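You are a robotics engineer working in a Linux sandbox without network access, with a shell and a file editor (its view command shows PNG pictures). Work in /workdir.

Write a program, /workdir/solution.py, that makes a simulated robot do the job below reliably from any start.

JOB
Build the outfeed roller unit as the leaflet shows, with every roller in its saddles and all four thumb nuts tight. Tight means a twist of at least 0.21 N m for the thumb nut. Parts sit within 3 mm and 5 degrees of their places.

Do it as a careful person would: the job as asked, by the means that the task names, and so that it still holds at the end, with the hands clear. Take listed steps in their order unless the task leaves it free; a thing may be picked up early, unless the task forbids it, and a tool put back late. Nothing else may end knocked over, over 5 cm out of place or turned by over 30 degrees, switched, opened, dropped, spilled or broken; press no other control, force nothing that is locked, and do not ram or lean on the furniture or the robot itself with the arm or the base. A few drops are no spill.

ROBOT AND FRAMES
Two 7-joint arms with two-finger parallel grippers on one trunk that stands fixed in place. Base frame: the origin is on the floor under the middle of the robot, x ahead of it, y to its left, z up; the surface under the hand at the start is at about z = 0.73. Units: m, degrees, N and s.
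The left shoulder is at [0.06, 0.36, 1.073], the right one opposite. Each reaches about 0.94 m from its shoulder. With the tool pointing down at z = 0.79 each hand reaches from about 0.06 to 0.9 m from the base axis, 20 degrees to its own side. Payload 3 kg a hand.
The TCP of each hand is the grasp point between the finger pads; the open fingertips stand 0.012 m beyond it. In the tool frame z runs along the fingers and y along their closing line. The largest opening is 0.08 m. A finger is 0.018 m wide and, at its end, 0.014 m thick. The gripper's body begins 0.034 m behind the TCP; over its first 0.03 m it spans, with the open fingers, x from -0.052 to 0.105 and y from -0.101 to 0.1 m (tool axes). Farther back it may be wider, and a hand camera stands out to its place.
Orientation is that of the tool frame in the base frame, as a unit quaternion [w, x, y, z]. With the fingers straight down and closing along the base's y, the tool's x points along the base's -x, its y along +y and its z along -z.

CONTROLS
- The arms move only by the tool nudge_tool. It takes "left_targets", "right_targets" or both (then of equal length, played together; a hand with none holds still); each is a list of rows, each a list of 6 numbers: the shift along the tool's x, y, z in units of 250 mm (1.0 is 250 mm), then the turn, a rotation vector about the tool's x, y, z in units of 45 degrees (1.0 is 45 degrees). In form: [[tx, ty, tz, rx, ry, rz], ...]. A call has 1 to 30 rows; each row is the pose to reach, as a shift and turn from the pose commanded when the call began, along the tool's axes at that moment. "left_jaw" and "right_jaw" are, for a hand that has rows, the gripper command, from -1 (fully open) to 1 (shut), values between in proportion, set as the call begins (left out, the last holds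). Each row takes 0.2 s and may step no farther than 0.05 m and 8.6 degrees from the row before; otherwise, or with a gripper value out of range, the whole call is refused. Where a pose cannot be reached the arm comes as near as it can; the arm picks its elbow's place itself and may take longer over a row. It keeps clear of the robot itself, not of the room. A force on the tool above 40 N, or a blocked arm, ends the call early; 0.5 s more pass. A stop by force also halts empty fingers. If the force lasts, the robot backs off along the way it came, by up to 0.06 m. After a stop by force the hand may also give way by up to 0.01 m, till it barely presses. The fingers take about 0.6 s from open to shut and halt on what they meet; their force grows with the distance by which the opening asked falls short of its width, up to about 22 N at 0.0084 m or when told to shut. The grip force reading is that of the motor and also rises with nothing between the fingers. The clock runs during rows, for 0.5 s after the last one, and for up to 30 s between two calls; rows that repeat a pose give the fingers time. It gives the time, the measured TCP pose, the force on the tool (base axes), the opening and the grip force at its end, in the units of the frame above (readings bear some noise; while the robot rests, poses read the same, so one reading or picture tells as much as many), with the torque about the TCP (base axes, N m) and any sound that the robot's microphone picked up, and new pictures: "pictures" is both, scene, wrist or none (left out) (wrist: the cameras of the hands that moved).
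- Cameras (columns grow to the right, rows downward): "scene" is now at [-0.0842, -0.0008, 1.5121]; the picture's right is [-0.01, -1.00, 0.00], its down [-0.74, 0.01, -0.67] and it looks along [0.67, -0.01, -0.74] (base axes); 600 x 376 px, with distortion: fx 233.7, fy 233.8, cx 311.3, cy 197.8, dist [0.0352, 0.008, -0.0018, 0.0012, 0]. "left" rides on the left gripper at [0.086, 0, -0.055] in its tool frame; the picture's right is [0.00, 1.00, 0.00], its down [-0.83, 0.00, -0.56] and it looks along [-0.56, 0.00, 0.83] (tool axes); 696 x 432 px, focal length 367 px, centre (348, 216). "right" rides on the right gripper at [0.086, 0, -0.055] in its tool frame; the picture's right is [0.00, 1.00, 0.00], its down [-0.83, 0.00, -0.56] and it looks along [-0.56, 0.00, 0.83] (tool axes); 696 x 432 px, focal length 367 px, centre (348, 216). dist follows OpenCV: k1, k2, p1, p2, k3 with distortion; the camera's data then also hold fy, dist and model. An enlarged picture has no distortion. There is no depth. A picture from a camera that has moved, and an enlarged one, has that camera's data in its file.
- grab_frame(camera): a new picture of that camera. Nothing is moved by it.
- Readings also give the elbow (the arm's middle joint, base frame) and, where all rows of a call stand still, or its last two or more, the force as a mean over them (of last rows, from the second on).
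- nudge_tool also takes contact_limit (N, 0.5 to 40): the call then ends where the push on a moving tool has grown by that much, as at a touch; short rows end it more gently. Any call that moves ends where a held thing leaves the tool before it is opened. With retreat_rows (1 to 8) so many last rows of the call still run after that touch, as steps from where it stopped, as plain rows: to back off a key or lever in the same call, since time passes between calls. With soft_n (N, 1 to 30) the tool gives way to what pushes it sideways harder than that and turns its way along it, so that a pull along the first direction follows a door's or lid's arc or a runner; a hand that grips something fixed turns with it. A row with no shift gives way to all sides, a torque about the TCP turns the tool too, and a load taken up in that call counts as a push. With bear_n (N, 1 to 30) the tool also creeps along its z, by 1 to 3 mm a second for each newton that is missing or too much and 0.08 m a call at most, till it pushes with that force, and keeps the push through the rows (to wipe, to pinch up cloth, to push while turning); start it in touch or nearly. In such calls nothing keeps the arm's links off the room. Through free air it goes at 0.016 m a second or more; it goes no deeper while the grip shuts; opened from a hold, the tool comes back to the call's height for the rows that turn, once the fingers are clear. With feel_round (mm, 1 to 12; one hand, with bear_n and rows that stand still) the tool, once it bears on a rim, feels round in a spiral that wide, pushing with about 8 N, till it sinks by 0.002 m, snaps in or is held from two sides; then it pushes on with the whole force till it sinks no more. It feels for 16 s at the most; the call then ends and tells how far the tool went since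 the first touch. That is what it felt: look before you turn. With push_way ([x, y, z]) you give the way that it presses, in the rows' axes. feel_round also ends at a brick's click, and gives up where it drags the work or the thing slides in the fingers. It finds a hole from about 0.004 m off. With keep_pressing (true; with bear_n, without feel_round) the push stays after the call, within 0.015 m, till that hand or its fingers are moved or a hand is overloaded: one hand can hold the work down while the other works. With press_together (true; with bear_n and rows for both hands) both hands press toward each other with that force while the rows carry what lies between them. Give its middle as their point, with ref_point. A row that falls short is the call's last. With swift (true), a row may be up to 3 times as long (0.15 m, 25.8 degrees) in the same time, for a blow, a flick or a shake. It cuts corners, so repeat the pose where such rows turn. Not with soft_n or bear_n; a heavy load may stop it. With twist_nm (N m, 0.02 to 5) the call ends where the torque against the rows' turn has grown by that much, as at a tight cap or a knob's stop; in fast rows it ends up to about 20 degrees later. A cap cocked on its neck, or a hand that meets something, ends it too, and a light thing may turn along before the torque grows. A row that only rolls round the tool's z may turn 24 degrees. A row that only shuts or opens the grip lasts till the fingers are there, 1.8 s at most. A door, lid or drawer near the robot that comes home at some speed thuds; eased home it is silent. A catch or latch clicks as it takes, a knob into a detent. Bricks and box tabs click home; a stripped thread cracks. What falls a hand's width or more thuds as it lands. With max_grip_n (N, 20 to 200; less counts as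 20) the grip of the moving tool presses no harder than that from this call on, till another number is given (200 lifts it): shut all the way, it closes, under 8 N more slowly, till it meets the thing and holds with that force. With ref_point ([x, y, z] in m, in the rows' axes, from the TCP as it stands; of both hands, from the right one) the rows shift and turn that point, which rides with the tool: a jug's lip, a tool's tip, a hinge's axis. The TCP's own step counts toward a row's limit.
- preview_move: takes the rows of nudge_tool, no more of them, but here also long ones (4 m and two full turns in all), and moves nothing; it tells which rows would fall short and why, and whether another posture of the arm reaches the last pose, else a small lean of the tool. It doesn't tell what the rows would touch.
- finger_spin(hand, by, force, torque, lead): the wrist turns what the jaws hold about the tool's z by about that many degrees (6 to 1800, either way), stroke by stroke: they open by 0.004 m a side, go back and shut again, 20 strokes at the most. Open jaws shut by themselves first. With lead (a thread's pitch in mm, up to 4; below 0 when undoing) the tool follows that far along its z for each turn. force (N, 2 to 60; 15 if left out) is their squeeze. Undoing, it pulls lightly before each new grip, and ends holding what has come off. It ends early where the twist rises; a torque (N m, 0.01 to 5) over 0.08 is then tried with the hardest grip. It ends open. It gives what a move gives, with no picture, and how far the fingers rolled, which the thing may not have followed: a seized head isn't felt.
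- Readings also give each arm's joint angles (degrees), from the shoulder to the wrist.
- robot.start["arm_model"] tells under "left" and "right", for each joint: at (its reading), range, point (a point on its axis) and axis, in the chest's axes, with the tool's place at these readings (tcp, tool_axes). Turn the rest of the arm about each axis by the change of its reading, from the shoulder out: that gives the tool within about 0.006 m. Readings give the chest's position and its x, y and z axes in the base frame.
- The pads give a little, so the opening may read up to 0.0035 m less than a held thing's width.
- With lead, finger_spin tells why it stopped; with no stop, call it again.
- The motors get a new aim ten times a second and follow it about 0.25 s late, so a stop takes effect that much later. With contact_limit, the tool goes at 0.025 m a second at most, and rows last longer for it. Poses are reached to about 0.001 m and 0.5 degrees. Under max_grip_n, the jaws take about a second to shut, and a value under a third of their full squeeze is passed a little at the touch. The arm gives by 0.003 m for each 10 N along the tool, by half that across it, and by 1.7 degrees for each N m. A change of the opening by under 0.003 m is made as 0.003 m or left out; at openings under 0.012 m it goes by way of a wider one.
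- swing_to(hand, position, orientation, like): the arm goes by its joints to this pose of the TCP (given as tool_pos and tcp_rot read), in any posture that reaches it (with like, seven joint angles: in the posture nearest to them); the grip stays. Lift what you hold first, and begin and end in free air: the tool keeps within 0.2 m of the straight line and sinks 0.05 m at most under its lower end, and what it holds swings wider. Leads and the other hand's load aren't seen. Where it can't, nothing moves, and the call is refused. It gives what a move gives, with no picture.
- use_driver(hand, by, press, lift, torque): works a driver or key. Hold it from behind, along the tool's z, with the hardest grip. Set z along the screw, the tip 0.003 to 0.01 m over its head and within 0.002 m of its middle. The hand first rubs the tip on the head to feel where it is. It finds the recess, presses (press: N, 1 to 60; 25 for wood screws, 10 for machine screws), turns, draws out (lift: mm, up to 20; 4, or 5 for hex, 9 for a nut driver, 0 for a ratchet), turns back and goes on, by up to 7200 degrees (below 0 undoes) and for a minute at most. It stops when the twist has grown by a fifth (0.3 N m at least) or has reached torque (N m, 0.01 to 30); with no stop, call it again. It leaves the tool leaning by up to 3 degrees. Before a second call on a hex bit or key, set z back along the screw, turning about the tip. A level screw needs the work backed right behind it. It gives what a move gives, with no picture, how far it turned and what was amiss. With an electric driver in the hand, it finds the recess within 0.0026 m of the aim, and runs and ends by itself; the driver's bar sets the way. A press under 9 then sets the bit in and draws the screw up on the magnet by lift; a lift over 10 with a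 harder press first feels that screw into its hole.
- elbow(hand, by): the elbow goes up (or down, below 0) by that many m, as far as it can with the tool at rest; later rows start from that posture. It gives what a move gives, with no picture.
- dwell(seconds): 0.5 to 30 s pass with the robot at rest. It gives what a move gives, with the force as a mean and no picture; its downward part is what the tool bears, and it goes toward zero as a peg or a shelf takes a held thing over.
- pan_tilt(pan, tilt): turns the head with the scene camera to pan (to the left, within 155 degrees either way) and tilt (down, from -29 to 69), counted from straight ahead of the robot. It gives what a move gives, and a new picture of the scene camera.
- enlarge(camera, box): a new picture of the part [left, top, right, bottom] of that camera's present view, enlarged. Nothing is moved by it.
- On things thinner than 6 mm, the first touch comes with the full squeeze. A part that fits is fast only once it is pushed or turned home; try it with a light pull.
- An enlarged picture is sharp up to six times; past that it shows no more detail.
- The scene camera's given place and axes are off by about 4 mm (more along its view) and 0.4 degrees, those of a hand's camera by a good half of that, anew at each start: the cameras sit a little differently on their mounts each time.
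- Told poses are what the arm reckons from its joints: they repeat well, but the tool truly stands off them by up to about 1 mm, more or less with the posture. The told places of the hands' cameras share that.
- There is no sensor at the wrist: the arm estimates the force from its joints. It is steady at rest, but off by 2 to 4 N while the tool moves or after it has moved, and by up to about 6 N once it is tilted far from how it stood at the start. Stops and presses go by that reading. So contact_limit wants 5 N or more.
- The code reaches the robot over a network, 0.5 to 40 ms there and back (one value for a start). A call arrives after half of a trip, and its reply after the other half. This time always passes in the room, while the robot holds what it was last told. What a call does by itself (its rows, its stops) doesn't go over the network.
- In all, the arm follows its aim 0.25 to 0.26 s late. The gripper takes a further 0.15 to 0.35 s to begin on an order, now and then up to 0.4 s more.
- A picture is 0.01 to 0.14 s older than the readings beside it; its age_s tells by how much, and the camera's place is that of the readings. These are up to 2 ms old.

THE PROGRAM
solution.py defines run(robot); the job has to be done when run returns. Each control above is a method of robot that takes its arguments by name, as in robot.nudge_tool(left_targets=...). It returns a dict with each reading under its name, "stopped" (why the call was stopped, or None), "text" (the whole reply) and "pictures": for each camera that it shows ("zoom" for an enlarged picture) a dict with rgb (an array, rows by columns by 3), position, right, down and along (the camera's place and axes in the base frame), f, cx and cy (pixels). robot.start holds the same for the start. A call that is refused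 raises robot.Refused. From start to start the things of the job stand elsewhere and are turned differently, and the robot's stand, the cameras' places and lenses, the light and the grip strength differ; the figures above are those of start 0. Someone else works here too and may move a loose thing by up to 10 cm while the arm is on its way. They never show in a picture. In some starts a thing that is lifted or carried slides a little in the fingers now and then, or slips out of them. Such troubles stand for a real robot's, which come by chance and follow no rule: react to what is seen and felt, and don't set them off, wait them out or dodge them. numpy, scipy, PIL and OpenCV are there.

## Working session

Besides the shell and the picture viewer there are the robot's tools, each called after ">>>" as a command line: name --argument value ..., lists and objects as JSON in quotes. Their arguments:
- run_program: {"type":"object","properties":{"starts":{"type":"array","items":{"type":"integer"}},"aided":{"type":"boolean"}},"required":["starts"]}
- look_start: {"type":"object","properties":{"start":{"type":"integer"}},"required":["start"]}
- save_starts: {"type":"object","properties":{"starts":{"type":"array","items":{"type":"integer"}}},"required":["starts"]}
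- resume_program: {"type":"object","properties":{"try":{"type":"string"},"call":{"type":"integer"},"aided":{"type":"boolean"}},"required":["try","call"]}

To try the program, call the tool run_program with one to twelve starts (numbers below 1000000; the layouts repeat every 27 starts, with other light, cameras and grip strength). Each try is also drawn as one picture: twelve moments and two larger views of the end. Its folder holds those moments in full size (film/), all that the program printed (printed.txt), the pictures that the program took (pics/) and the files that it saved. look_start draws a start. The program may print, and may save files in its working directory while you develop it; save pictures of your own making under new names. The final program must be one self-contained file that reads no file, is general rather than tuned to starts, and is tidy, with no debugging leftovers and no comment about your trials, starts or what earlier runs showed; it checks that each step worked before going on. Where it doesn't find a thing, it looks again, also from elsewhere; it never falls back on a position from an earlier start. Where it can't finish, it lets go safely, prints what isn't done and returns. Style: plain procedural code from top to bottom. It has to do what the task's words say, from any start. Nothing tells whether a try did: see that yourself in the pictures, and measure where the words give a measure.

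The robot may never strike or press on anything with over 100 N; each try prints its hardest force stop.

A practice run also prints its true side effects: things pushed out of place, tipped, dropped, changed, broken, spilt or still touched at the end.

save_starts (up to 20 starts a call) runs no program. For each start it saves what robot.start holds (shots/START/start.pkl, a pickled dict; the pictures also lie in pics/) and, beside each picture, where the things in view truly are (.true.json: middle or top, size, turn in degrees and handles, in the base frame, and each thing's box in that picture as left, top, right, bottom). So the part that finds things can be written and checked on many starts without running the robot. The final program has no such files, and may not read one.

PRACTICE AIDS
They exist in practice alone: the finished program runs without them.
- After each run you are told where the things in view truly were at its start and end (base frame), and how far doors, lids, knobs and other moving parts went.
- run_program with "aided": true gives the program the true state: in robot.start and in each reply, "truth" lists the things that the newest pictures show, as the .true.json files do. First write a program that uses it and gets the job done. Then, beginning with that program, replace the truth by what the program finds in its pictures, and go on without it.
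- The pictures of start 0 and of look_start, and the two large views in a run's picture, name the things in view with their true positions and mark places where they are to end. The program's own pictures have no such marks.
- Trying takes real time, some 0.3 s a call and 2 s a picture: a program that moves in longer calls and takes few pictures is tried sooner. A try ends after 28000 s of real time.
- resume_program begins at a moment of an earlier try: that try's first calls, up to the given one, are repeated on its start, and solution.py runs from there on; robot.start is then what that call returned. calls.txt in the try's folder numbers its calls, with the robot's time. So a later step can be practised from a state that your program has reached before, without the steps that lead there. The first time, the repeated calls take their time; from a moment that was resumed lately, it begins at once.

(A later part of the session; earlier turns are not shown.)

```bash
cd /workdir; cat src/g_room.py src/h_looking.py src/j_planning.py
```

```text
# ---------------------------------------------------------------- reach and room

WRIST_BACK, WRIST_ASIDE, UPPER_ARM, LOWER_ARM = 0.207, 0.088, 0.3266, 0.3928
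FINGER = np.r_[grid((-6, -2, 2, 6), (0, 5, 10, 14.5), (12,)), grid((-9, 9), (0, 5, 10, 14.5), (9, 2, -6)),
               grid((-10, 0, 10), (8, 21), (-15,)), grid((-11, 0, 11), (12, 27), (-25,))] * MM
PALM = np.r_[grid((-21, -7, 7, 21), np.linspace(-98, 98, 15), (-34,)),
             grid((-30, 30), np.linspace(-98, 98, 15), (-50, -90)),
             grid((-50, -36), (-30, -15, 0, 15, 30), (-35, -75)),
             [(x, y, z) for y in (-12, 0, 12) for x, z in ((45, -62), (60, -62), (76, -60), (95, -47), (108, -68))],
             np.concatenate([48 * spokes(Z, 12) + (0, 0, z) for z in (-115, -150, -190)])] * MM
FOREARM = grid(np.arange(-0.03, 0.25, 0.025), np.arange(-0.1, 0.11, 0.025))


def wrist_of(job, hand, poses):
    fingers = poses[..., :3, 2]
    behind = poses[..., :3, 3] - WRIST_BACK * fingers
    return behind + WRIST_ASIDE * unit(np.cross(fingers, np.cross(job.shoulders[hand] - behind, fingers)))


def lean_of(poses):
    return arc(-poses[..., 2, 2])


def posture(job, hand, poses):
    """Roughly the joint angles at which an arm, with its elbow up, holds the tool at these poses."""
    out = wrist_of(job, hand, poses) - job.shoulders[hand]
    stretch, out = np.linalg.norm(out, axis=-1), unit(out)
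    at_shoulder, at_wrist = (arc((near ** 2 + stretch ** 2 - far ** 2) / (2 * near * stretch))
                             for near, far in ((UPPER_ARM, LOWER_ARM), (LOWER_ARM, UPPER_ARM)))
    heading = -SIDE[hand] * np.degrees(np.arctan2(out[..., 1], out[..., 0]))
    local = np.einsum("...i,...ij->...j", out, poses[..., :3, :3])
    roll = SIDE[hand] * np.degrees(np.arctan2(-local[..., 1], -local[..., 0]))
    return np.stack([heading, arc(out[..., 2]) - at_shoulder - 14.6, 0 * roll, at_shoulder + at_wrist + 26.7, 0 * roll,
                     arc(local[..., 2]) - at_wrist - 12.1, (roll + 225) % 360 - 225], axis=-1)


def strain(job, hand, poses):
    """How awkward tool poses are for an arm; infinite where it can't take them."""
    stretch, lean = np.linalg.norm(wrist_of(job, hand, poses) - job.shoulders[hand], axis=-1), lean_of(poses)
    joints = posture(job, hand, poses)
    bend, roll = joints[..., 5], abs(joints[..., 6] + 45)
    cost = ((lean / 25) ** 2 + (np.maximum(stretch - 0.68, 0) / 0.018) ** 2 + (np.maximum(roll - 90, 0) / 40) ** 2
            + np.maximum(9 - bend, 0) * lean / 400)
    possible = ((stretch < UPPER_ARM + LOWER_ARM - 2 * MM) & (stretch > 0.27) & (roll < 148) & (bend > -25)
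                & (lean < 56) & (SIDE[hand] * poses[..., 1, 3] > -0.25))
    return np.where(possible, cost, np.inf)


def within_reach(job, pose):
    """An upright pose, tipped by up to 3 degrees towards the nearer shoulder if it is at the very end of reach."""
    out = min(((pose[:3, 3] - shoulder) * (1, 1, 0) for shoulder in job.shoulders.values()), key=np.linalg.norm)
    excess = np.linalg.norm(out) - (UPPER_ARM + LOWER_ARM + WRIST_ASIDE - 0.012)
    tip = rotation_by(np.cross(unit(out), Z) * np.clip(excess / WRIST_BACK, 0, 0.052))
    return frame(pose[:3, 3], tip @ pose[:3, :3])


def relief(job, without=None):
    """Maps of the height of all that is on the table, in cells of a millimetre: a fine one for the fingers, which
    leaves one thing out, and a coarse one for the rest of the hand."""
    heights = np.full(np.round(np.multiply(CELLS, CELL / MM)).astype(int), job.floor, np.float32)
    for thing in job.things:
        if thing is not without:
            emboss(heights, thing)
    fine = cv2.dilate(heights, np.ones((5, 5)))
    if without in job.things:
        emboss(heights, without)
    return Record(fine=fine, coarse=cv2.dilate(heights, np.ones((17, 17))))


def emboss(heights, thing):
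    for solid in (moved_solid(solid, thing.pose) for solid in thing.model.solids):
        cells = (solid.corners[:, :2] - CORNER) / MM
        low, high = (np.clip(ends, 0, heights.shape).astype(int) for ends in (cells.min(0), cells.max(0) + 2))
        x, y = (CORNER[i] + np.arange(low[i], high[i]) * MM for i in (0, 1))
        upward = solid.normals[:, 2] + 1e-6
        levels = (solid.offsets - x[:, None, None] * solid.normals[:, 0] - y[:, None] * solid.normals[:, 1]) / upward
        top, bottom = levels[..., upward > 0].min(-1), levels[..., upward < 0].max(-1)
        part = heights[low[0]:high[0], low[1]:high[1]]
        np.maximum(part, np.where(top > bottom, top, 0), out=part, casting="unsafe")


def heights_at(heights, points):
    cells = np.clip(np.round((points[..., :2] - CORNER) / MM).astype(int), 0, np.subtract(heights.shape, 1))
    return heights[cells[..., 0], cells[..., 1]]


def height_over(heights, points):
    return (points[..., 2] - heights_at(heights, points)).min(-1)


def finger_room(maps, poses, widths):
    one = FINGER + np.multiply.outer(np.divide(widths, 2), Y)[..., None, :]
    return height_over(maps.fine, apply(poses, np.concatenate([one, one * (1, -1, 1)], axis=-2))) - 1.2 * MM


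def headroom(job, hand, maps, poses, widths):
    """How far the tool could sink from these poses before fingers, palm or forearm come too near to something."""
    wrist = wrist_of(job, hand, poses)[..., None, :]
    back = unit(job.shoulders[hand] - wrist)
    underside = wrist + FOREARM[:, :1] * back + FOREARM[:, 1:] * unit(np.cross(back, Z)) - 0.06 * Z
    body = np.concatenate([apply(poses, PALM), underside], axis=-2)
    return np.minimum(finger_room(maps, poses, widths), height_over(maps.coarse, body) - 3 * MM)


def room_for(job, hand, maps, poses, width):
    """The headroom of a hand, together with the part that it carries."""
    room = headroom(job, hand, maps, poses, width)
    if job.load is None:
        return room
    body = np.r_[job.load.model.points, job.load.model.corners]
    return np.minimum(room, height_over(maps.coarse, apply(poses @ job.load.held, body)))


def swing_over(job, hand, goal):
    """Rises and swings the arm over a goal, so high that hand and load pass over all even if they tilt on the way.
    Tells whether it got there."""
    start, span = tool_pose(job, hand), 0.1
    if job.load is not None:
        span = max(np.linalg.norm(apply(job.load.held, job.load.model.corners), axis=1).max(), span)
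    level = job.floor + 0.17 + span * np.sin(np.radians(min(lean_of(start) + lean_of(goal), 90)))
    if start[2, 3] < level - 0.01:
        move(job, hand, raised(start, level - start[2, 3]))
        if job.readings["stopped"] or tool_pose(job, hand)[2, 3] < level - 0.04:
            return False
    over = raised(goal, max(level - goal[2, 3], 0))
    try:
        note(job, job.robot.swing_to(hand=hand, position=over[:3, 3].tolist(), like=posture(job, hand, over).tolist(),
                                     orientation=np.roll(Rotation.from_matrix(over[:3, :3]).as_quat(), 1).tolist()))
    except job.robot.Refused:
        job.readings["stopped"] = None
    return distance(tool_pose(job, hand), over) < 0.01


def park(job, hand):
    """Takes an arm to its place of rest. Where no swing leads there, it lifts its elbow and begins the way straight."""
    home = frame((0.35, 0.5 * SIDE[hand], 1.05), tool_turn())
    for _ in range(4):
        if distance(tool_pose(job, hand), home) < 0.02 or swing_over(job, hand, home) and move(job, hand, home):
            return
        note(job, job.robot.elbow(hand=hand, by=0.3))
        start = tool_pose(job, hand)
        move(job, hand, raised(start, 0.05), *between(raised(start, 0.05), raised(home, 0.05))[:4])
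    raise Stuck(f"the {hand} arm doesn't get to its place of rest")


def travel(job, hand, goal, width=None, clearance=-np.inf):
    """Parks the other arm and goes to a goal, which is raised till it has that clearance. A short way is taken as low
    as things allow, a long one by a swing, if need be from the place of rest. Tells whether it got there."""
    park(job, other_hand(hand))
    start, maps, wide = tool_pose(job, hand), relief(job), max(opening(job, hand), width or 0)
    goal = raised(goal, max(clearance - room_for(job, hand, maps, goal, wide), 0))
    if np.linalg.norm((goal - start)[:2, 3]) < 0.12 and angle_of(start[:3, :3].T @ goal[:3, :3]) < 25:
        lift = 6 * MM - room_for(job, hand, maps, np.array([start] + between(start, goal, 0.006, 2)), wide).min()
        detour = [raised(start, lift), raised(goal, lift)] if lift > 0 else []
        return move(job, hand, *detour, goal, width=width, step=0.03)
    if not swing_over(job, hand, goal):
        if job.readings["stopped"]:
            return False
        park(job, hand)
        if not swing_over(job, hand, goal):
            return False
    return move(job, hand, goal, width=width, step=0.04)


# ---------------------------------------------------------------- looking

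def tool_view(job, hand, picture):
    """A view through a hand's camera, without the fingers, and with the tool's pose at that moment."""
    view = make_view(picture, job.corrections[hand])
    view.tool = view.pose @ inverse(job.mounts[hand] @ job.corrections[hand])
    half = opening(job, hand) / 2 / MM
    finger = [grid((-10.5, 10.5), half + np.array([-1, 16]), (-8, 13)),
              np.r_[grid((-11, 11), half + np.array([5, 17]), (-5,)),
                    grid((-13, 13), half + np.array([11, 30]), (-25, -34))]]
    return masked_view(view, [apply(view.tool, corners * (1, side, 1) * MM) for corners in finger for side in (-1, 1)])


def in_tool_frame(view):
    return moved_view(view, inverse(view.tool))


def picture_from(job, hand, reply):
    """A hand camera's picture, with its place reckoned from the tool's reading, by which the arm is steered."""
    (picture,) = note(job, reply)["pictures"].values()
    return {**picture, "position": (tool_pose(job, hand) @ job.mounts[hand])[:3, 3]}


def snap(job, hand):
    return tool_view(job, hand, picture_from(job, hand, job.robot.grab_frame(camera=hand)))


def look_from(job, hand, pose):
    """A view from that pose, or from over it, with the empty fingers wide open."""
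    travel(job, hand, pose, FULL_OPENING, clearance=0.012)
    if opening(job, hand) < FULL_OPENING - 2 * MM:
        set_jaws(job, hand, FULL_OPENING)
    return snap(job, hand)


def joined(left, right):
    """Two pictures side by side, the second made as bright as the first along the seam."""
    return np.hstack([left, right * np.median((left[:, -1] + 1.0) / (right[:, 0] + 1.0))])


def doubled_picture(job, hand):
    """A picture of twice the camera's resolution, put together from its four enlarged quarters."""
    high, wide = (size // 2 for size in job.lenses[hand].open.shape)
    quarters = [picture_from(job, hand, job.robot.enlarge(camera=hand, box=[left, top, left + wide, top + high]))
                for top in (0, high) for left in (0, wide)]
    halves = [joined(left["rgb"], right["rgb"]).swapaxes(0, 1) for left, right in (quarters[:2], quarters[2:])]
    return {**quarters[0], "rgb": np.ascontiguousarray(joined(*halves).swapaxes(0, 1).clip(0, 255), np.uint8)}


def calibrate(job, hand, pictures):
    """Finds how a hand's camera really sits, from where its pictures show the open fingers."""
    job.shots[hand] = (job.shots[hand] + pictures)[-8:]
    mount = job.mounts[hand]
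    views = [moved_view(view, mount @ inverse(view.pose)) for view in map(make_view, job.shots[hand])]
    starts = frame(grid((-3.5, 0, 3.5), (-3.5, 0, 3.5), (-6, -2, 2, 6)) @ mount[:3, :3].T * MM)
    fingers = best_fit(views, FINGERS, starts, tolerance=0.15 * MM, reaches=(2.5, 1.6, 1, 0.6, 0.4, 0.3),
                       trust=(4, 4, 4, 0.2, 0.2, 0.2), prior=np.eye(4))
    job.corrections[hand] = inverse(mount) @ inverse(fingers.pose) @ mount


def viewpoints(job, points, height, need):
    """Hands and tool poses, at about that height, from which the cameras see each point as often as needed."""
    low, high = points.min(0) - 0.25 * height, points.max(0) + 0.25 * height
    eyes = np.c_[job.chance.uniform(low[:2], high[:2], (2500, 2)), np.full(2500, job.floor + height)]
    turned = tool_turn(job.chance.uniform(0, 360, 2500), job.chance.uniform(0, 35, 2500))
    maps, offers = relief(job), []
    for hand in HANDS:
        lens = job.lenses[hand]
        poses = frame(eyes - turned @ lens.eye, turned)
        cost = strain(job, hand, poses)
        usable = cost < 4
        usable[usable] = headroom(job, hand, maps, poses[usable], FULL_OPENING) > 0.03
        seen = in_sight(lens, project(lens, apply(inverse(poses[usable]), points))[0])
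        seen &= np.linalg.norm(points - eyes[usable, None], axis=-1) < 1.45 * height
        offers += zip([hand] * len(seen), poses[usable], eyes[usable], seen, 1 - 0.03 * cost[usable])
    hands, poses, eyes, seen, worth = (np.array(column) for column in zip(*offers))
    wanted, chosen = np.full(len(points), float(need)), []
    while len(chosen) < 16:
        gain = seen @ np.maximum(wanted, 0) * worth * np.where(hands == job.hand, 1.1, 1)
        if gain.max() < 0.04 * len(points):
            break
        best = gain.argmax()
        chosen.append((str(hands[best]), poses[best]))
        wanted -= seen[best]
        worth = worth * np.clip(np.linalg.norm(eyes - eyes[best], axis=-1) / (0.45 * height), 0, 1)
    return sorted(chosen, key=lambda choice: (choice[0] != job.hand, SIDE[choice[0]] * choice[1][1, 3]))


def look_over(job, points, height, need):
    """Views of the points from several places; from high up they are taken at double resolution."""
    views = []
    for hand, group in itertools.groupby(viewpoints(job, points, height, need), key=lambda choice: choice[0]):
        job.hand, shots = hand, []
        for _, pose in group:
            if height < 0.25:
                views.append(look_from(job, hand, pose))
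            else:
                travel(job, hand, pose, FULL_OPENING)
                shots.append(doubled_picture(job, hand))
        if shots:
            calibrate(job, hand, shots)
            views += [tool_view(job, hand, picture) for picture in shots]
    return views


# ---------------------------------------------------------------- choosing grips and places

PAD = grid(np.arange(-7.5, 8, 1.5), (0,), np.arange(-4.5, 12, 1.5)) * MM
LEEWAYS = np.array([7, 11, 17, 25]) * MM
PITCHES = np.arange(-34.5, 50, 1.5)
SLACK = combined(turns(Z, (0, -12, 12, -24, 24)), np.r_[[np.eye(3)], turns(X, (-14, 14)), turns(Y, (-14, 14))])


def grips_on(model, holds):
    """The ways to hold a part: tool poses in its frame, the widths held, and costs that grow as less pad bears and
    as the hold lies further from the middle than the others."""
    poses, widths, costs, nearest = [], [], [], min(abs(hold[0][0]) for hold in holds)
    for middle, across, width, deepest in holds:
        square = frame(np.multiply(middle, MM), np.c_[np.cross(across, np.roll(across, 1)), across, np.roll(across, 1)])
        offsets = grid((0, -4, 4), (0,), [-depth for depth in (3, 5.5, 8, 10, 12.5, 15) if depth <= deepest]) * MM
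        grips = combined(square @ frame(rotation=turns(Y, np.arange(0, 360, 7.5))), frame(offsets))
        pads = [apply(grips, PAD + side * (width / 2 - 1.5) * MM * Y) for side in (-1, 1)]
        bearing = np.min([inside(model, pad).mean(-1) for pad in pads], axis=0)
        for grip, share in zip(grips[bearing > 0.15], bearing[bearing > 0.15]):
            poses.append(grip)
            widths.append(width * MM)
            costs.append(0.6 / share + abs((inverse(grip) @ square)[0, 3]) / 0.005 + (abs(middle[0]) - nearest) / 12)
    return np.array(poses), np.array(widths), np.array(costs)


def tool_costs(job, hand, maps, poses, widths, least_room):
    """What it costs to put the tool at these poses; infinite where it is out of reach or lacks room."""
    costs = np.where(lean_of(poses) < 56, 0, np.inf)
    costs[costs == 0] = strain(job, hand, poses[costs == 0])
    usable = np.isfinite(costs)
    room = in_batches(partial(headroom, job, hand, maps), poses[usable], np.broadcast_to(widths, costs.shape)[usable])
    costs[usable] += np.where(room > least_room, np.exp(-np.maximum(room, 0) / (2 * MM)), np.inf)
    return costs


def leeway_at(maps, poses, widths):
    """How much wider than these widths the fingers can open."""
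    return LEEWAYS[np.cumprod([finger_room(maps, poses, widths + more) > 0 for more in LEEWAYS[1:]], axis=0).sum(0)]


def seat_places(job, model):
    """The free seats, each in all the ways that a part fits it."""
    seats = model.seats
    if model is NUT:
        seats = np.array([inverse(job.base.pose) @ within_reach(job, job.base.pose @ seat) for seat in seats])
    return combined(seats[free_seats(job, model)], frame(rotation=model.symmetries))


def seating_costs(job, hand, maps, model, grips, widths, least_room):
    """The cost of each place in the free seats for each grip. Nothing may lie on the seat; a nut has to lie on the
    tool's axis, to be spun; and a strip has to be taken by its own hold."""
    places = job.base.pose @ seat_places(job, model)
    costs = tool_costs(job, hand, maps, places[:, None] @ grips, widths + LEEWAYS[0], least_room)
    costs[height_over(maps.fine, places[:, None, :3, 3] + 6 * MM * spokes(Z, 4)) < -3 * MM] = np.inf
    if model is NUT:
        costs[:, (lean_of(grips) > 4) | (np.linalg.norm(inverse(grips)[:, :2, 3], axis=1) > 1.3 * MM)] = np.inf
    if model in STRIPS:
        costs[:, abs(grips[:, 0, 3] - model.holds[0][0][0] * MM) > 0.04] = np.inf
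    return costs


def landing_costs(model, grips):
    """The cost of setting a part down, for each grip and pitch of the tool: it grows with the quarter turns that the
    part still lacks to stand upright, and with the angle by which it drops onto a face."""
    ups = np.einsum("sij,gjk,pk->gpsi", model.symmetries, grips[:, :3, :3], tool_turn(0, PITCHES)[:, 2], optimize=True)
    drop, quarters = arc(abs(ups).max((2, 3))), np.round(arc(ups[..., 2].max(2)) / 90)
    slope = 90 - arc(abs(ups[:, :, 0, 0])) if model.outline else 0
    too_far = np.maximum(drop - np.where((model is NUT) & (quarters == 1), 12, 23), 0) + np.maximum(slope - 1.5, 0)
    return 18 * quarters + (drop / 15) ** 2 + 10 * too_far + (PITCHES / 25) ** 2


def best_grip(job, part, hand, holds, slack, maps):
    """The best of these holds, taken askew by any of these turns, such that the part can go to a seat or else be set
    down in a handier way. Grips that were tried at this place before are shunned."""
    model = part.model
    ground = cv2.erode(relief(job, part).fine, np.ones((11, 11)))
    gap = np.clip(height_over(ground, apply(part.pose, np.r_[model.corners, model.points])), -2.5 * MM, 3 * MM)
    near = Record(fine=maps.fine + gap, coarse=maps.coarse + gap)
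    grips, widths, weakness = grips_on(model, holds)
    alike = model.symmetries[::3 if len(slack) > 1 and model is NUT else 1]
    poses = frame(part.pose[:3, 3], combined(slack, part.pose[:3, :3] @ alike))[:, None] @ grips
    costs = tool_costs(job, hand, near, poses, widths + LEEWAYS[0], 0)
    usable = np.isfinite(costs)
    if not usable.any():
        return []
    leeways = in_batches(partial(leeway_at, near), poses[usable], np.broadcast_to(widths, costs.shape)[usable])
    costs[usable] += 0.02 / leeways
    costs += np.repeat((angle_of(slack) / 9) ** 2 + 3 * (len(slack) > 1), len(alike))[:, None]
    for tried in job.tried:
        if distance(tried, part.pose) < 0.1 and distance(tried, poses[usable]).min() < 0.01:
            costs += 4 * np.exp(-(angle_of(tried[:3, :3].T @ poses[..., :3, :3]) / 18) ** 2)
    (usable,) = np.nonzero(usable.any(0))
    seating = seating_costs(job, hand, relief(job, part), model, grips[usable], widths[usable], 0.3 * MM)
    onward = np.minimum(seating.min(0), 7 + landing_costs(model, grips[usable]).min(1))
    total = costs.min(0)[usable] + weakness[usable] + onward
    best = usable[total.argmin()]
    pose = poses[costs[:, best].argmin(), best]
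    return [Record(hand=hand, pose=pose, held=inverse(grips[best]), width=widths[best],
                   opening=widths[best] + leeway_at(near, pose, widths[best]),
                   cost=total.min() + 0.3 * (hand != job.hand))]


def plan_grip(job, part, hands):
    """The best way to take a part, or None. If need be, a long part is taken by a spare hold, a small one askew."""
    model, maps = part.model, relief(job, part)
    plans = [plan for hand in hands for plan in best_grip(job, part, hand, model.holds, SLACK[:1], maps)]
    if all(plan.cost > 16 for plan in plans):
        if model is RAIL:
            maps.fine = np.maximum(maps.fine, relief(job).fine - 2.5 * MM)
        holds, slack = (model.spare, SLACK[:1]) if model.outline else (model.holds, SLACK[1:])
        plans += [plan for hand in hands for plan in best_grip(job, part, hand, holds, slack, maps)]
    return min(plans, key=lambda plan: plan.cost, default=None)


def plan_seat(job, hand):
    """The seat for the carried part and its place there, in the base's frame; None if no seat can be reached."""
    part, grips = job.load, inverse(job.load.held)[None]
    costs = seating_costs(job, hand, relief(job), part.model, grips, np.array([part.width]), -1.5 * MM)[:, 0]
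    costs += 1.5 * part.tries * job.chance.random(len(costs))
    return seat_places(job, part.model)[costs.argmin()] if np.isfinite(costs.min()) else None


def plan_rest(job, hand):
    """The tool's pose to set the carried part down: on a level place with room around it, within reach of a hand that
    also reaches a free seat, and if it lies on its side, then with its top towards the robot."""
    part, maps, count = job.load, relief(job), 4000
    landing = landing_costs(part.model, inverse(part.held)[None])[0]
    choice = job.chance.choice(np.flatnonzero(landing < landing.min() + 5), count)
    yaws = job.chance.normal(90 * job.chance.integers(0, 4, count), 8 if part.model.outline else 25)
    places = frame(apply(job.base.pose, job.chance.uniform((-0.37, -0.16, 0), (0.37, 0.16, 0), (count, 3))),
                   tool_turn(yaws, PITCHES[choice]) @ part.held[:3, :3])
    body = apply(places, np.r_[part.model.corners, part.model.points[::3], 0.5 * part.model.corners])
    poses = raised(places, -height_over(maps.fine, body)) @ inverse(part.held)
    costs = landing[choice] + 4 * places[:, 0, 2] + tool_costs(job, hand, maps, poses, part.width + LEEWAYS[0], 0)
    for margin, bump, cost in ((3, 2.5, 100), (14, 2.5, 6), (28, 2.5, 4), (55, 45, 6)):
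        square = np.ones((2 * margin + 1,) * 2)
        highest, lowest = (heights_at(spread(maps.fine, square), body) for spread in (cv2.dilate, cv2.erode))
        costs += cost * (highest.max(1) - lowest.min(1) > bump * MM)
    upright = frame((poses @ part.held)[:, :3, 3], tool_turn())
    seats = job.base.pose @ seat_places(job, part.model)
    onward = [np.minimum(strain(job, either, upright), 20)
              + 100 * max(distance(seats, frame(job.shoulders[either])).min(initial=2) - 0.8, 0) for either in HANDS]
    costs += np.min(onward, axis=0) + 0.1 * np.max(onward, axis=0) + 4 * distance(poses, tool_pose(job, hand))
    return poses[costs.argmin()] if costs.min() < 95 else part.origin @ inverse(part.held)
```

```bash
cd /workdir; cat dev/rl.py dev/svy.py /tmp/t8.py dev/trace.py dev/ed.py
```

```text
import sys; sys.path.insert(0,'/workdir/dev')
from d10 import *
import cv2
np.set_printoptions(precision=2,suppress=True,linewidth=200)
MODELS = {m.name: m for m in (*PARTS, BASE, MAT, RACK, STICKS, LEAFLET)}
def state(run,call):
    st=pickle.load(open(f'/workdir/runs/{run}/states.pkl','rb')); k=max([c for c in st if c<=call] or [min(st)]); d=pickle.loads(st[k])
    job=Record(**{'tried':[],**d}); job.load=None; job.readings={h+'_grip_width':.08 for h in HANDS}
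    job.things=[Record(**{**t,'model':MODELS[t['model']]}) for t in d['things']]; job.base=things_of(job,BASE)[0]
    job.lenses={h:Record(**{**l,'open':cv2.imdecode(l['open'],0)}) for h,l in d['lenses'].items()}
    return job
def pics(run): return sorted((int(os.path.basename(f).split('_')[0]),f[:-4]) for f in glob.glob(f'/workdir/runs/{run}/pics/*.png'))
def getview(job,run,n,w=.08):
    f=pics(run)[n-1][1]; h=f.split('_')[-1]; job.readings[h+'_grip_width']=w
    p=loadpic(f); v=tool_view(job,h,p); v.rgb=p['rgb']; v.hand=h; return v
def crop(v,things,at,half=70,scale=4,gamma=.6,mask=True):
    im=(255*(v.rgb/255.)**gamma).astype(np.uint8)
    if mask: im=np.where(v.open[...,None]>0,im,im//2+np.uint8([0,0,50]))
    im=cv2.resize(im,None,fx=scale,fy=scale,interpolation=cv2.INTER_CUBIC)
    for (m,p),col in zip(things,[(255,0,0),(0,255,0),(0,255,255)]*9): im=draw(g,v,[(m,p)],im,scale,col)
    c=project(v,np.asarray(at))[0]; x,y=(np.clip(c,half,np.array(v.open.shape[::-1])-half)*scale).astype(int); h=half*scale
    return im[y-h:y+h,x-h:x+h]
def mm(v): return np.round(np.asarray(v)*1e3,1)
def rv(R): return np.round(Rotation.from_matrix(R).as_rotvec(degrees=True),2)
def logview(run,pv):
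    f=pics(run)[pv['n']-1][1]; p=loadpic(f); v=make_view(p); vars(v).update({k:x for k,x in pv.items() if k not in('levels','open')}); v.open=cv2.imdecode(pv['open'],0); v.rgb=p['rgb']; return v
def logthings(ts): return [Record(**{**t,'model':MODELS[t['model']]}) for t in ts]
def loadlog(run): return pickle.load(open(f'/workdir/runs/{run}/log.pkl','rb'))
def full(v,things,scale=1.3,gamma=.6):
    im=(255*(v.rgb/255.)**gamma).astype(np.uint8); im=cv2.resize(im,None,fx=scale,fy=scale,interpolation=cv2.INTER_CUBIC)
    for (m,p),col in zip(things,[(255,0,0),(0,255,0),(0,255,255)]*19): im=draw(g,v,[(m,p)],im,scale,col)
    return im
def save(ims,cols=2,name='a'):
    ims=list(ims)+[np.zeros_like(ims[0])]*(-len(ims)%cols)
    cv2.imwrite(f'/workdir/v/{name}.png',np.vstack([np.hstack(ims[i:i+cols]) for i in range(0,len(ims),cols)])[...,::-1])
from rl import *
def survey_views(run):
    st=pickle.load(open(f'/workdir/runs/{run}/states.pkl','rb')); c0=min(st); job=state(run,c0)
    Z_=[f for c,f in pics(run) if 'zoom' in f and c<=c0][9:]
    views=[]
    for i in range(0,len(Z_)-3,4):
        q=[loadpic(f) for f in Z_[i:i+4]]
        halves=[joined(l['rgb'],r['rgb']).swapaxes(0,1) for l,r in (q[:2],q[2:])]
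        p={**q[0],'rgb':np.ascontiguousarray(joined(*halves).swapaxes(0,1).clip(0,255),np.uint8)}
        h='left' if views and (views[-1].hand=='left' or p['position'][1]>views[-1].eye[1]+.2) else 'right'
        v=tool_view(job,h,p); v.rgb=p['rgb']; v.hand=h; views.append(v)
    return job,views
if __name__=='__main__':
    run=sys.argv[1]; model=[m for m in PARTS if sys.argv[2] in m.name][0]; at=np.array(list(map(float,sys.argv[3:6])))*MM
    job,V=survey_views(run); print(len(V),[(v.hand[0],mm(v.eye).astype(int).tolist()) for v in V])
    known=bodies_of(t for t in job.things if t.seat is None and t.model not in (BASE,MAT) and PARTS.count(t.model) and t.model in (RAIL,KEEPER,ROLLER))
    rest=[masked_view(v,known) for v in V]
    for i,seed in enumerate(outline_seeds(rest,model,LOW) if model.outline else tint_seeds(rest,model,relief(job),LOW)):
        if np.linalg.norm(seed[:3,3]-at)<.03:
            f=identify(V,model,seed,job.things); print(i,mm(seed[:3,3]),f and (mm(f.pose[:3,3]),round(f.support,2),is_borne_out(V,f,job.things),is_possible(job,f)))
    pose=frame(at,turn(Z,90)); S=seeing(V,model,pose,4); f=best_fit(S,model,[pose],job.things); print('direct',mm(f.pose[:3,3]),f.support,len(S))
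    save([cv2.resize(crop(v,[(model,f.pose)],at,200,2),(500,500)) for v in S],4)
import sys; sys.path.insert(0,'/workdir/dev')
from rl import *
g['spot']=lambda *a:None
for run in sys.argv[1:]:
  for kind,vs,ts,truth,k,h in loadlog(run):
    if kind=='again' and ts[k]['model']=='side rail':
        T=logthings(ts); part=T[k]; V=[logview(run,p) for p in vs]
        job=Record(things=T,base=[t for t in T if t.model is BASE][0],floor=[t for t in T if t.model is MAT][0].pose[2,3]-.009)
        r=find_again(job,V,part)
        F=fits(V,RAIL,part.pose@frame(np.outer((0,-62,62,-124,124),X*MM)),[t for t in T if t is not part],reaches=(3,2,1.2,.8))
        s=np.array([f.support for f in F]); e=np.array([f.edges for f in F])
        print(run,vs[-1]['n'],r,part.seat,s.round(2),e,'<<<' if s[0]-s[1:].max()<.1 else '')


import pickle, time, traceback
np.set_printoptions(precision=1, suppress=True, linewidth=200)
S = Record(calls=0, pics=3, job=None, truth=[], states={}, t0=time.time())
MODELS = {m.name: m for m in (*PARTS, BASE, MAT, RACK, STICKS, LEAFLET)}
def support(*a): return judged(*a).support
def say(*a): print('[%d c%d p%d]' % (S.job.readings['t'] if S.job else 0, S.calls, S.pics), *a, flush=True)
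class Proxy:
    def __init__(s, r): s.r = r; s.start = r.start; s.Refused = r.Refused
    def __getattr__(s, n):
        f = getattr(s.r, n)
        def call(**k):
            try: r = f(**k)
            except s.Refused as e:
                say('   REFUSED', n, str(e)[:60], np.round(k.get('position', 0), 2), np.round(k.get('like', 0)), S.job.readings[k.get('hand', 'left') + '_joint angles']); raise
            S.calls += 1; S.pics += len(r.get('pictures') or {})
            if r.get('pictures') and r.get('truth'): S.truth = r['truth']
            if k.get('feel_round'): say('   felt', mm([v for q, v in r.items() if 'first touch' in q]), (r['stopped'] or '')[28:70])
            elif r.get('stopped'): say('   STOP', n, r['stopped'][:150])
            if 'sound' in r['text'].lower() or 'thud' in r['text']: say('   SOUND', [l for l in r['text'].splitlines() if 'sound' in l.lower() or 'thud' in l])
            if n == 'finger_spin': say('   spin', r.get('fingers rolled'), r.get('strokes'))
            return r
        return call
def wrap(name, after=None, before=None):
    f = globals()[name]
    def w(*a, **k):
        c = before(*a, **k) if before else None
        r = f(*a, **k)
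        if after: after(r, c, *a, **k)
        return r
    globals()[name] = w
def mm(v): return np.round(np.asarray(v) * 1e3, 1)
def rv(R): return np.round(Rotation.from_matrix(R).as_rotvec(degrees=True), 1)
def terr(part):
    T = [t for t in S.truth if part.model.name.split()[-1] in t['name']]
    if not T: return ''
    e = min((part.pose[:3, 3] - t['centre'] for t in T), key=np.linalg.norm)
    return 'terr %s' % mm(e) if np.linalg.norm(e) < .03 else 'terr -'
def pack(job):
    d = {k: v for k, v in vars(job).items() if k not in ('robot', 'things', 'base', 'shots', 'lenses', 'readings', 'load')}
    d['things'] = [{**vars(t), 'model': t.model.name} for t in job.things]
    d['lenses'] = {h: {**vars(l), 'levels': None, 'open': cv2.imencode('.png', l.open)[1]} for h, l in job.lenses.items()}
    return pickle.dumps(d)
def unpack(robot, blob):
    d = pickle.loads(blob)
    job = Record(**d); job.robot = robot; job.readings = dict(robot.start); job.load = None; job.shots = {h: [] for h in HANDS}
    job.things = [Record(**{**t, 'model': MODELS[t['model']]}) for t in d['things']]; job.base = things_of(job, BASE)[0]
    job.lenses = {h: Record(**{**l, 'open': cv2.imdecode(l['open'], 0)}) for h, l in d['lenses'].items()}
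    return job
def b_fit(job, part):
    S.states[S.calls] = pack(job)
    say('==', part.model.name, 'try', part.tries, 'at', mm(part.pose[:3, 3]).astype(int), 'up', part.pose[2, :3].round(1), 'real %.0f' % (time.time() - S.t0))
wrap('fit_part', before=b_fit)
wrap('park', before=lambda job, h: setattr(S, 'job', job))
wrap('plan_grip', lambda p, c, job, part, hands: (p is None or len(hands) == 1) and say(' grip', None if p is None else '%s c%.1f w%.0f+%.0f lean %.0f held %s' % (p.hand, p.cost, p.width * 1e3, (p.opening - p.width) * 1e3, lean_of(p.pose), mm(p.held[:3, 3]))))
wrap('find_again', lambda r, c, job, v, part, *a: say(' found', r, 'seat', part.seat, 'sup %.2f' % support(v, part.model, part.pose, others_than(job, part)), 'moved', mm((part.pose - c)[:3, 3]), terr(part)), lambda job, v, part, *a: part.pose)
wrap('look_closely', lambda r, c, job, *a: r or say(' take False (look)'))
wrap('plan_seat', lambda r, c, job, h: r is None and say('  noseat', mm(job.load.held[:3, 3]), rv(job.load.held[:3, :3])))
wrap('measure_load', lambda r, c, job, h, v: say('  load', r, 'w%.1f' % (opening(job, h) * 1e3), 'sup %.2f' % support([in_tool_frame(v)], job.load.model, job.load.held, (), .3 * MM), 'd', mm((job.load.held - c)[:3, 3]), rv(job.load.held[:3, :3] @ c[:3, :3].T)), lambda job, h, v: job.load.held)
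wrap('measure_unit', lambda r, c, job, v: say('  unit', r, mm((job.base.pose - c)[:3, 3]), np.round(Rotation.from_matrix(job.base.pose[:3, :3] @ c[:3, :3].T).as_rotvec(degrees=True), 2).tolist()), lambda job, v: job.base.pose)
def a_move(r, c, job, h, *g, **k):
    p = tool_pose(job, h); e = mm((p - g[-1])[:3, 3])
    if not r or (k.get('contact_limit') and 0 < e[2] + 1 < 99) or abs(e).max() > 2.5 or angle_of(p[:3, :3].T @ g[-1][:3, :3]) > 1: say('   move', h, r, 'err', e, rv(p[:3, :3] @ g[-1][:3, :3].T), 'goal', mm(g[-1][:3, 3]).astype(int), 'lean %.0f' % lean_of(g[-1]), job.readings[h + '_joint angles'])
wrap('move', a_move)
for n in ('insert', 'take', 'set_down', 'tighten', 'search', 'search_near'): wrap(n, lambda r, c, job, *a, n=n: say(' ' + n, r))
wrap('survey', lambda r, c, job, *a: say('survey', r, [(m.name[:3], [int(100 * t.support) for t in things_of(job, m)]) for m in MODELS.values()]))
wrap('add_part', lambda r, c, job, v, f, l: c < len(job.things) and S.states and say(' added', f.model.name, mm(f.pose[:3, 3]).astype(int), '%.2f' % f.support, terr(f)), lambda job, v, f, l: len(job.things))
S.log = []
def tag(v, c, job, h): v.n = S.pics
wrap('snap', tag)
def pv(v): return {**vars(v), 'levels': None, 'open': cv2.imencode('.png', v.open)[1]}
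def pt(ts): return [{**vars(t), 'model': t.model.name} for t in ts]
wrap('measure_unit', before=lambda job, vs: S.log.append(('unit', [pv(v) for v in vs], pt(job.things), S.truth, job.load and job.load.model.name, job.hand)))
wrap('measure_load', before=lambda job, h, v: S.log.append(('load', [pv(v)], pt(job.things), S.truth, pt([job.load])[0], h)))
wrap('find_again', before=lambda job, vs, part, *a: S.log.append(('again', [pv(v) for v in vs], pt(job.things), S.truth, job.things.index(part), job.hand)))
RESUME = None
STOP_AT = None
plain_fit_all = fit_all
def fit_all(job, model): return model.name != STOP_AT and plain_fit_all(job, model)
plain_run = run
def run(robot):
    robot = Proxy(robot)
    if RESUME:
        import base64
        S.calls = RESUME[0]; S.job = unpack(robot, base64.b64decode(RESUME[1]))
        globals().update(new_job=lambda r: S.job, overview=lambda job: None, calibrate=lambda *a: None)
        real = survey
        def first(job, *a):
            globals()['survey'] = real
            return True
        globals()['survey'] = first
    try: plain_run(robot)
    except Exception: print(traceback.format_exc())
    pickle.dump(S.states, open('states.pkl', 'wb')); pickle.dump(S.log, open('log.pkl', 'wb'))
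    say('END real %.0f' % (time.time() - S.t0))
    print(' ' * 3000)
for n in ('go_round', 'sway'): wrap(n, lambda r, c, job, h, *a, n=n: say('  ', n, mm((tool_pose(job, h) - c)[:3, 3]), job.readings[h + '_contact_force']), lambda job, h, *a, **k: tool_pose(job, h))
wrap('caught_ends', lambda r, c, job, h, seat: say('   ends', mm(r[0][:, 2] - seat[2, 3] - job.load.model.entry)))
wrap('push_home', lambda r, c, job, h, seat, d: say('   pushed', np.round(misfit(job.load.model, tool_pose(job, h) @ job.load.held, seat), 1)))
def loud(name):
    f = globals()[name]
    def w(*a, **k):
        try: return f(*a, **k)
        except Exception: print(traceback.format_exc()); raise
    globals()[name] = w
loud('build')
wrap('spin', lambda r, c, job, h: say('   joints', c, job.readings[h + '_joint angles']), lambda job, h: job.readings[h + '_joint angles'])
def b_fast(job, h): S.widths = []
wrap('move', lambda r, c, job, h, *a, **k: getattr(S, 'widths', []).append((round(opening(job, h) * 1e3, 1), job.readings[h + '_moment'][2])))
wrap('stands_fast', lambda r, c, job, h: say('   fast', r, [w for w, m in S.widths], [m for w, m in S.widths], job.readings[h + '_joint angles'][6]), b_fast)
def sub(f,old,new):
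    f='/workdir/src/'+f.removesuffix('.py')+'.py' if '/' not in f else f
    s=open(f).read(); assert old in s,(f,old[:60]); open(f,'w').write(s.replace(old,new))
def span(f,a,b,new):
    f='/workdir/src/'+f.removesuffix('.py')+'.py' if '/' not in f else f
    s=open(f).read(); i=s.index(a); j=s.index(b,i) if b else len(s); open(f,'w').write(s[:i]+new+s[j:])
```

```bash
cd /workdir; grep -n "thumb nut try\|spin\|STOP\|fast\|unit\|survey\|tighten" runs/036_start137/printed.txt | tail -90 | cut -c1-200 | head -70
```

```text
153:[409 c330 p132]    STOP nudge_tool stopped in row 3 (right hand): the force on the tool changed by as much as was asked; the commanded pose now lies on the row's line, as far along as t
164:[446 c353 p137]    STOP nudge_tool stopped in row 3 (left hand): the force on the tool changed by as much as was asked; the commanded pose now lies on the row's line, as far along as th
179:[490 c382 p144]   unit True [-0.1  0.  -0. ] [-0.0, -0.0, -0.02]
191:[522 c405 p149]   unit True [ 0.4 -0.9  0.4] [0.0, 0.0, -0.08]
201:[545 c422 p153]   unit True [ 0.   1.7 -0.3] [-0.0, -0.0, 0.06]
203:[547 c424 p154]   unit True [ 0.2 -0.  -0.2] [0.01, -0.0, 0.07]
208:[555 c433 p157]   unit True [-0.4 -0.2  0.4] [-0.0, 0.01, -0.03]
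217:[579 c450 p161]   unit True [ 0.  -0.4  0.2] [-0.0, -0.01, 0.08]
219:[581 c452 p162]   unit True [-0.  -0.2  0.1] [0.01, -0.0, 0.03]
224:[590 c461 p165]   unit True [-0.2  0.1 -0.1] [0.01, -0.01, -0.12]
233:[614 c478 p169]   unit True [ 0.2  0.3 -0.2] [-0.02, 0.02, 0.1]
235:[616 c480 p170]   unit True [-0.   0.1  0. ] [-0.0, 0.0, 0.01]
236:[617 c482 p170]    STOP nudge_tool stopped in row 3 (left hand): the force on the tool changed by as much as was asked; the commanded pose now lies on the row's line, as far along as th
242:[630 c490 p173]   unit True [-2.2 -0.4 -0.4] [0.01, -0.01, -0.11]
251:[650 c505 p177]   unit True [-0.3  0.9 -0.3] [-0.0, -0.01, -0.06]
253:[652 c507 p178]   unit True [-0.1  0.1 -0.2] [0.01, -0.0, 0.02]
254:[653 c509 p178]    STOP nudge_tool stopped in row 3 (left hand): the force on the tool changed by as much as was asked; the commanded pose now lies on the row's line, as far along as th
259:[660 c516 p181]   unit True [ 0.3 -0.4  0.2] [-0.01, 0.01, 0.15]
278:[701 c550 p190]   unit True [ 1.  -0.2  0.7] [-0.0, 0.01, 0.03]
280:[703 c552 p191]   unit True [-0.3  0.2  0.3] [0.0, -0.0, 0.08]
285:[711 c561 p194]   unit True [-0.1 -0.1 -0.4] [-0.0, 0.01, -0.07]
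294:[732 c576 p198]   unit True [0.2 0.1 0.2] [-0.0, -0.01, -0.04]
296:[735 c578 p199]   unit True [-0.  0.  0.] [0.0, 0.01, -0.02]
301:[743 c587 p202]   unit True [ 0.1  0.1 -0.2] [0.0, -0.0, 0.02]
310:[763 c602 p206]   unit True [-1.  -0.1  0.1] [-0.01, -0.01, -0.04]
312:[765 c604 p207]   unit True [0.1 0.  0.1] [-0.0, -0.0, -0.0]
317:[773 c613 p210]   unit True [ 0.2 -0.  -0. ] [0.0, -0.01, 0.02]
326:[798 c630 p214]   unit True [ 0.4 -0.4 -0.2] [0.01, 0.01, 0.04]
328:[800 c632 p215]   unit True [-0.3 -0.4  0.2] [0.0, -0.01, 0.1]
337:[810 c643 p219]   unit True [0.1 0.2 0. ] [0.0, 0.01, -0.11]
346:[829 c658 p223]   unit True [-0.3  0.4  0.1] [-0.01, 0.0, 0.06]
348:[832 c660 p224]   unit True [ 0.1 -0.9  0.3] [0.01, 0.01, 0.11]
357:[842 c671 p228]   unit True [ 0.2 -0.2 -0. ] [-0.01, -0.01, -0.14]
359:[842 c671 p228] == thumb nut try 0 at [ 851 -126  747] up [-0.  0.  1.] real 1488
367:[864 c686 p231]    STOP nudge_tool stopped in row 3 (right hand): the force on the tool changed by as much as was asked; the commanded pose now lies on the row's line, as far along as t
371:[871 c692 p233] == thumb nut try 1 at [ 630 -167  746] up [ 0. -0.  1.] real 1521
378:[897 c709 p237]   unit True [ 0.7  0.7 -0. ] [-0.0, -0.0, -0.14]
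380:[899 c711 p238]   unit True [ 0.1 -0.1 -0.1] [0.0, 0.0, -0.02]
385:[902 c715 p239]    spin 1030.0 7
387:[972 c721 p241]   unit True [-0.2 -0.2 -0. ] [-0.0, -0.01, 0.31]
390:[981 c725 p241]    spin 1120.0 7
392:[1051 c730 p243]   unit True [ 0.   0.4 -0.1] [-0.0, -0.0, -0.08]
395:[1060 c734 p243]    STOP finger_spin the grip shut on nothing
396:[1060 c734 p243]    spin 566.0 6
398:[1132 c739 p245]   unit False [0. 0. 0.] [0.0, 0.0, 0.0]
400:[1132 c739 p245]  tighten None
401:[1132 c739 p245] == thumb nut try 2 at [627 -56 807] up [0. 0. 1.] real 1809
411:[1148 c751 p248]    STOP swing_to stopped (right hand): the held thing left the tool; the commanded pose is now the measured one
416:[1187 c774 p254] == thumb nut try 0 at [615 -77 807] up [0. 0. 1.] real 1851
424:[1208 c788 p257]    STOP nudge_tool stopped in row 6 (right hand): the force on the tool passed its limit at 41 N (the readings are from after the stop); the commanded pose is now the me
426:[1213 c790 p257]    STOP swing_to stopped (right hand): the held thing left the tool; the commanded pose is now the measured one
428:[1216 c791 p257]    STOP nudge_tool stopped in row 5 (right hand): the force on the tool passed its limit at 40 N (the readings are from after the stop); the commanded pose is now the me
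432:[1255 c817 p263] == thumb nut try 0 at [ 774 -181  747] up [-0.  0.  1.] real 1937
435:[1287 c829 p265]    STOP nudge_tool stopped in row 2 (right hand): the force on the tool changed by as much as was asked; the commanded pose now lies on the row's line, as far along as t
438:[1290 c830 p265] == thumb nut try 1 at [ 774 -181  746] up [-0.  0.  1.] real 1954
441:[1300 c838 p267]    STOP nudge_tool stopped in row 1 (right hand): the force on the tool changed by as much as was asked; the commanded pose now lies on the row's line, as far along as t
444:[1303 c839 p267] == thumb nut try 2 at [ 774 -181  746] up [0. 0. 1.] real 1965
448:[1310 c847 p269]    STOP nudge_tool stopped in row 2 (right hand): the force on the tool passed its limit at 44 N (the readings are from after the stop); the commanded pose is now the me
451:[1312 c847 p269] == thumb nut try 0 at [ 834 -189  747] up [-0.   0.1  1. ] real 1978
459:[1339 c865 p272]    STOP nudge_tool stopped in row 5 (right hand): the force on the tool passed its limit at 40 N (the readings are from after the stop); the commanded pose is now the me
461:[1340 c866 p272]    STOP nudge_tool stopped in row 3 (right hand): the force on the tool passed its limit at 52 N (the readings are from after the stop); the commanded pose is now the me
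463:[1346 c869 p272]    STOP nudge_tool stopped in row 4 (right hand): the force on the tool passed its limit at 46 N (the readings are from after the stop); the commanded pose is now the me
465:[1351 c872 p272]    STOP nudge_tool stopped in row 4 (right hand): the force on the tool passed its limit at 40 N (the readings are from after the stop); the commanded pose is now the me
467:[1352 c873 p272]    STOP nudge_tool stopped in row 1 (right hand): the force on the tool changed by as much as was asked; the commanded pose now lies on the row's line, as far along as t
471:[1358 c879 p274] == thumb nut try 1 at [ 578 -182  810] up [0.2 0.6 0.8] real 2026
474:[1368 c887 p276]    STOP nudge_tool stopped in row 1 (right hand): the force on the tool changed by as much as was asked; the commanded pose now lies on the row's line, as far along as t
477:[1371 c888 p276] == thumb nut try 2 at [ 578 -182  809] up [0.2 0.6 0.8] real 2036
480:[1386 c898 p278]    STOP nudge_tool stopped in row 1 (right hand): the force on the tool changed by as much as was asked; the commanded pose now lies on the row's line, as far along as t
483:[1388 c899 p278] == thumb nut try 0 at [ 906 -281  744] up [0.  1.  0.1] real 2050
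491:[1417 c915 p281]    STOP nudge_tool stopped in row 6 (right hand): the force on the tool passed its limit at 40 N (the readings are from after the stop); the commanded pose is now the me
```

```bash
cd /workdir; grep -h "spin \|STOP finger_spin\|fast " runs/03[456]_start*/printed.txt | cut -c1-230 | sed 's/^\[[^]]*\] *//' | awk '{ if ($1=="STOP") {print substr($0,1,140)} }' | sed -E 's/[0-9]+(\.[0-9]+)?/N/g' | sort | uniq -c | sort -rn; python3 dev/brief.py 036_start135 036_start136 036_start138 036_start139 036_start140 2>&1 | cut -c1-400 | head -60
```

```text
     92 STOP finger_spin the twist at the wrist rose to the torque asked for
      1 STOP finger_spin the grip shut on nothing
## 036_start135 (11 plain) 
survey True [sid [65 71] sad [71 64 66 59 58 56 56] rol [63 63 66 64] kee [60 60] thu [64 58 57 54] bas [55] mat [78] rol [70] sti [87] lea [65]]
c115 rai (805,58,754) notake:p72
c121 rai#1 (805,60,757) LOST:p74 notake:p74 searched +rai searched
c232 rai (777,4,758) r c9.0 w32+25 l0 noseat noins:p135 down
c252 rai#1 (539,-40,757) r c9.0 w32+25 l0 noseat noins:p140 down
c275 rai#2 (533,42,756) l c2.2 w26+17 l0 S0
c463 sad (691,-355,740) r c5.1 w16+17 l0 S7 +sad searched
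c566 sad (853,51,741) l c12.6 w24+25 l30 noseat noins:p258 down
c586 sad#1 (665,106,769) l c4.2 w16+25 l0 S1
c612 rol (675,341,759) l c1.6 w36+25 l0 load!w35.2:p271 noins:p271 down
c633 rol#1 (599,-172,757) r c2.1 w36+25 l12 S0
c741 str (659,-252,754) r c2.0 w22+25 l0
c771 str#1 (744,59,804) r c1.9 w22+25 l4 S0
c795 str (658,-306,753) r c2.0 w22+25 l0 e(0,0,4) go_round S1
c878 nut (711,-192,745) r c2.3 w29+25 l0 noseat noins:p348 down
c900 nut#1 (624,-172,745) r c2.3 w29+25 l0 STOP[nudge_tool stopped in row 3 (right hand): the force on the tool p] sp1070 S3 sp1100 S3 sp177 S3 S3
c961 nut (855,-124,736) r c11.6 w29+25 l22 noseat noins:p367 down
c982 nut#1 (624,-177,745) r c2.3 w29+25 l0 sp980 S1 sp1120 S1 sp85 S1 S1
c1043 nut (624,-348,740) u0.8 r c11.1 w29+25 l17 noseat noins:p386 down
c1066 nut#1 (547,-158,745) l c2.3 w29+25 l0 noseat noins:p391 down
c1089 nut#2 (561,-175,747) l c2.3 w29+25 l0 sp1090 S2 sp1020 S2 sp361 S2 S2
The roller unit is built and its thumb nuts are tight.
END real 2881
## 036_start136 (11 plain) 
survey True [sid [63 63] sad [65 63 70 64 64 64 68 61] rol [67 68 68 64] kee [67 63] thu [69 66 66 60] bas [75] mat [81] rol [79] sti [87] lea [56]]
c167 sad (766,58,738) u0.0 l c27.2 w24+25 l8 noseat noins:p90 down
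c188 sad#1 (555,49,764) u0.0 l c15.7 w24+25 l23 noseat noins:p95 down
c209 sad#2 (555,93,766) l c2.3 w24+25 l0 S3
c261 sad (350,-16,741) u-0.0 l c16.3 w16+25 l22 noseat noins:p116 down
c282 sad#1 (536,-168,749) l c2.3 w24+25 l0 S2
c362 sad (356,-138,738) u-0.0 l c15.8 w24+17 l45 noseat noins:p145 down
c385 sad#1 (427,-196,750) l c4.2 w16+25 l0 e(1,0,8) felt(-4,0,0) S0
c412 sad (734,-242,749) r c4.4 w16+25 l0 e(1,0,9) felt(-1,2,0) S6
c441 rol (574,340,759) l c1.6 w36+25 l0 load!w35.3:p166 noins:p166 down
c464 rol#1 (563,53,774) l c1.6 w36+25 l0 S2
c488 rol (504,340,759) l c1.6 w36+25 l0 load!w35.0:p179 noins:p179 down
c509 rol#1 (514,-176,756) l c1.7 w36+25 l6 S1
c585 str (559,-252,752) r c2.0 w22+25 l0 sway S1
c618 str (559,-307,752) r c2.0 w22+25 l0 sway
c649 str#1 (639,58,798) r c1.9 w22+25 l0 sway S0
c855 nut (749,-197,739) u0.8 r c10.3 w29+25 l11 noseat noins:p278 down
c876 nut#1 (534,-204,746) l c2.3 w29+25 l0 sp1060 S2 sp1040 S2 sp351 S2 S2
The roller unit is built and its thumb nuts are tight.
END real 2478
## 036_start138 (11 plain) 
survey True [sid [70 75] sad [81 75 84 67 78 77 78 75] rol [62 65 60 59] kee [69 72] thu [72 71 74 68] bas [75] mat [82] rol [76] sti [92] lea [66]]
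c88 rai (580,-90,755) l c1.6 w26+25 l0 STOP[nudge_tool stopped in row 2 (left hand): the held thing left the ] load!w0.0:p64 noins:p64 down +rai searched
c152 rai (922,-181,741) u0.0 r c37.1 w32+25 l38 noseat noins:p82 down
c173 rai#1 (576,-73,751) u-0.0 r c26.4 w21+25 l0 load!w21.6:p87 noins:p87 down
c192 rai#2 (578,-82,752) u0.0 r c28.0 w32+25 l8 noseat noins:p92 down
c215 rai#3 (578,-57,751) u0.0 l c15.0 w32+25 l37 noseat noins:p97 STOP[nudge_tool stopped in row 6 (left hand): the held thing left the ] SOUND ['heard: thud'] e(0,0,154) down +rai searched
c251 rai (564,-93,756) r c2.1 w26+25 l7 e(0,0,6) go_round S0
c336 sad (504,-98,739) u0.0 l c15.4 w24+25 l23 noseat noins:p131 down
c359 sad#1 (708,-74,768) r c2.4 w24+25 l0 e(-1,0,10) felt(3,1,0) S4
c388 sad (506,-236,740) u-0.0 l c14.8 w24+25 l37 noseat noins:p144 e(1,0,4) down
c411 sad#1 (705,-99,767) r c2.4 w24+25 l0 S2
c465 sad (511,-383,737) u0.0 r c20.1 w24+25 l23 noseat noins:p165 down
c486 sad#1 (573,-344,748) r c4.2 w16+25 l0 S7
c538 sad (811,-515,737) u0.0 r c19.7 w24+25 l23 noseat noins:p186 down
```

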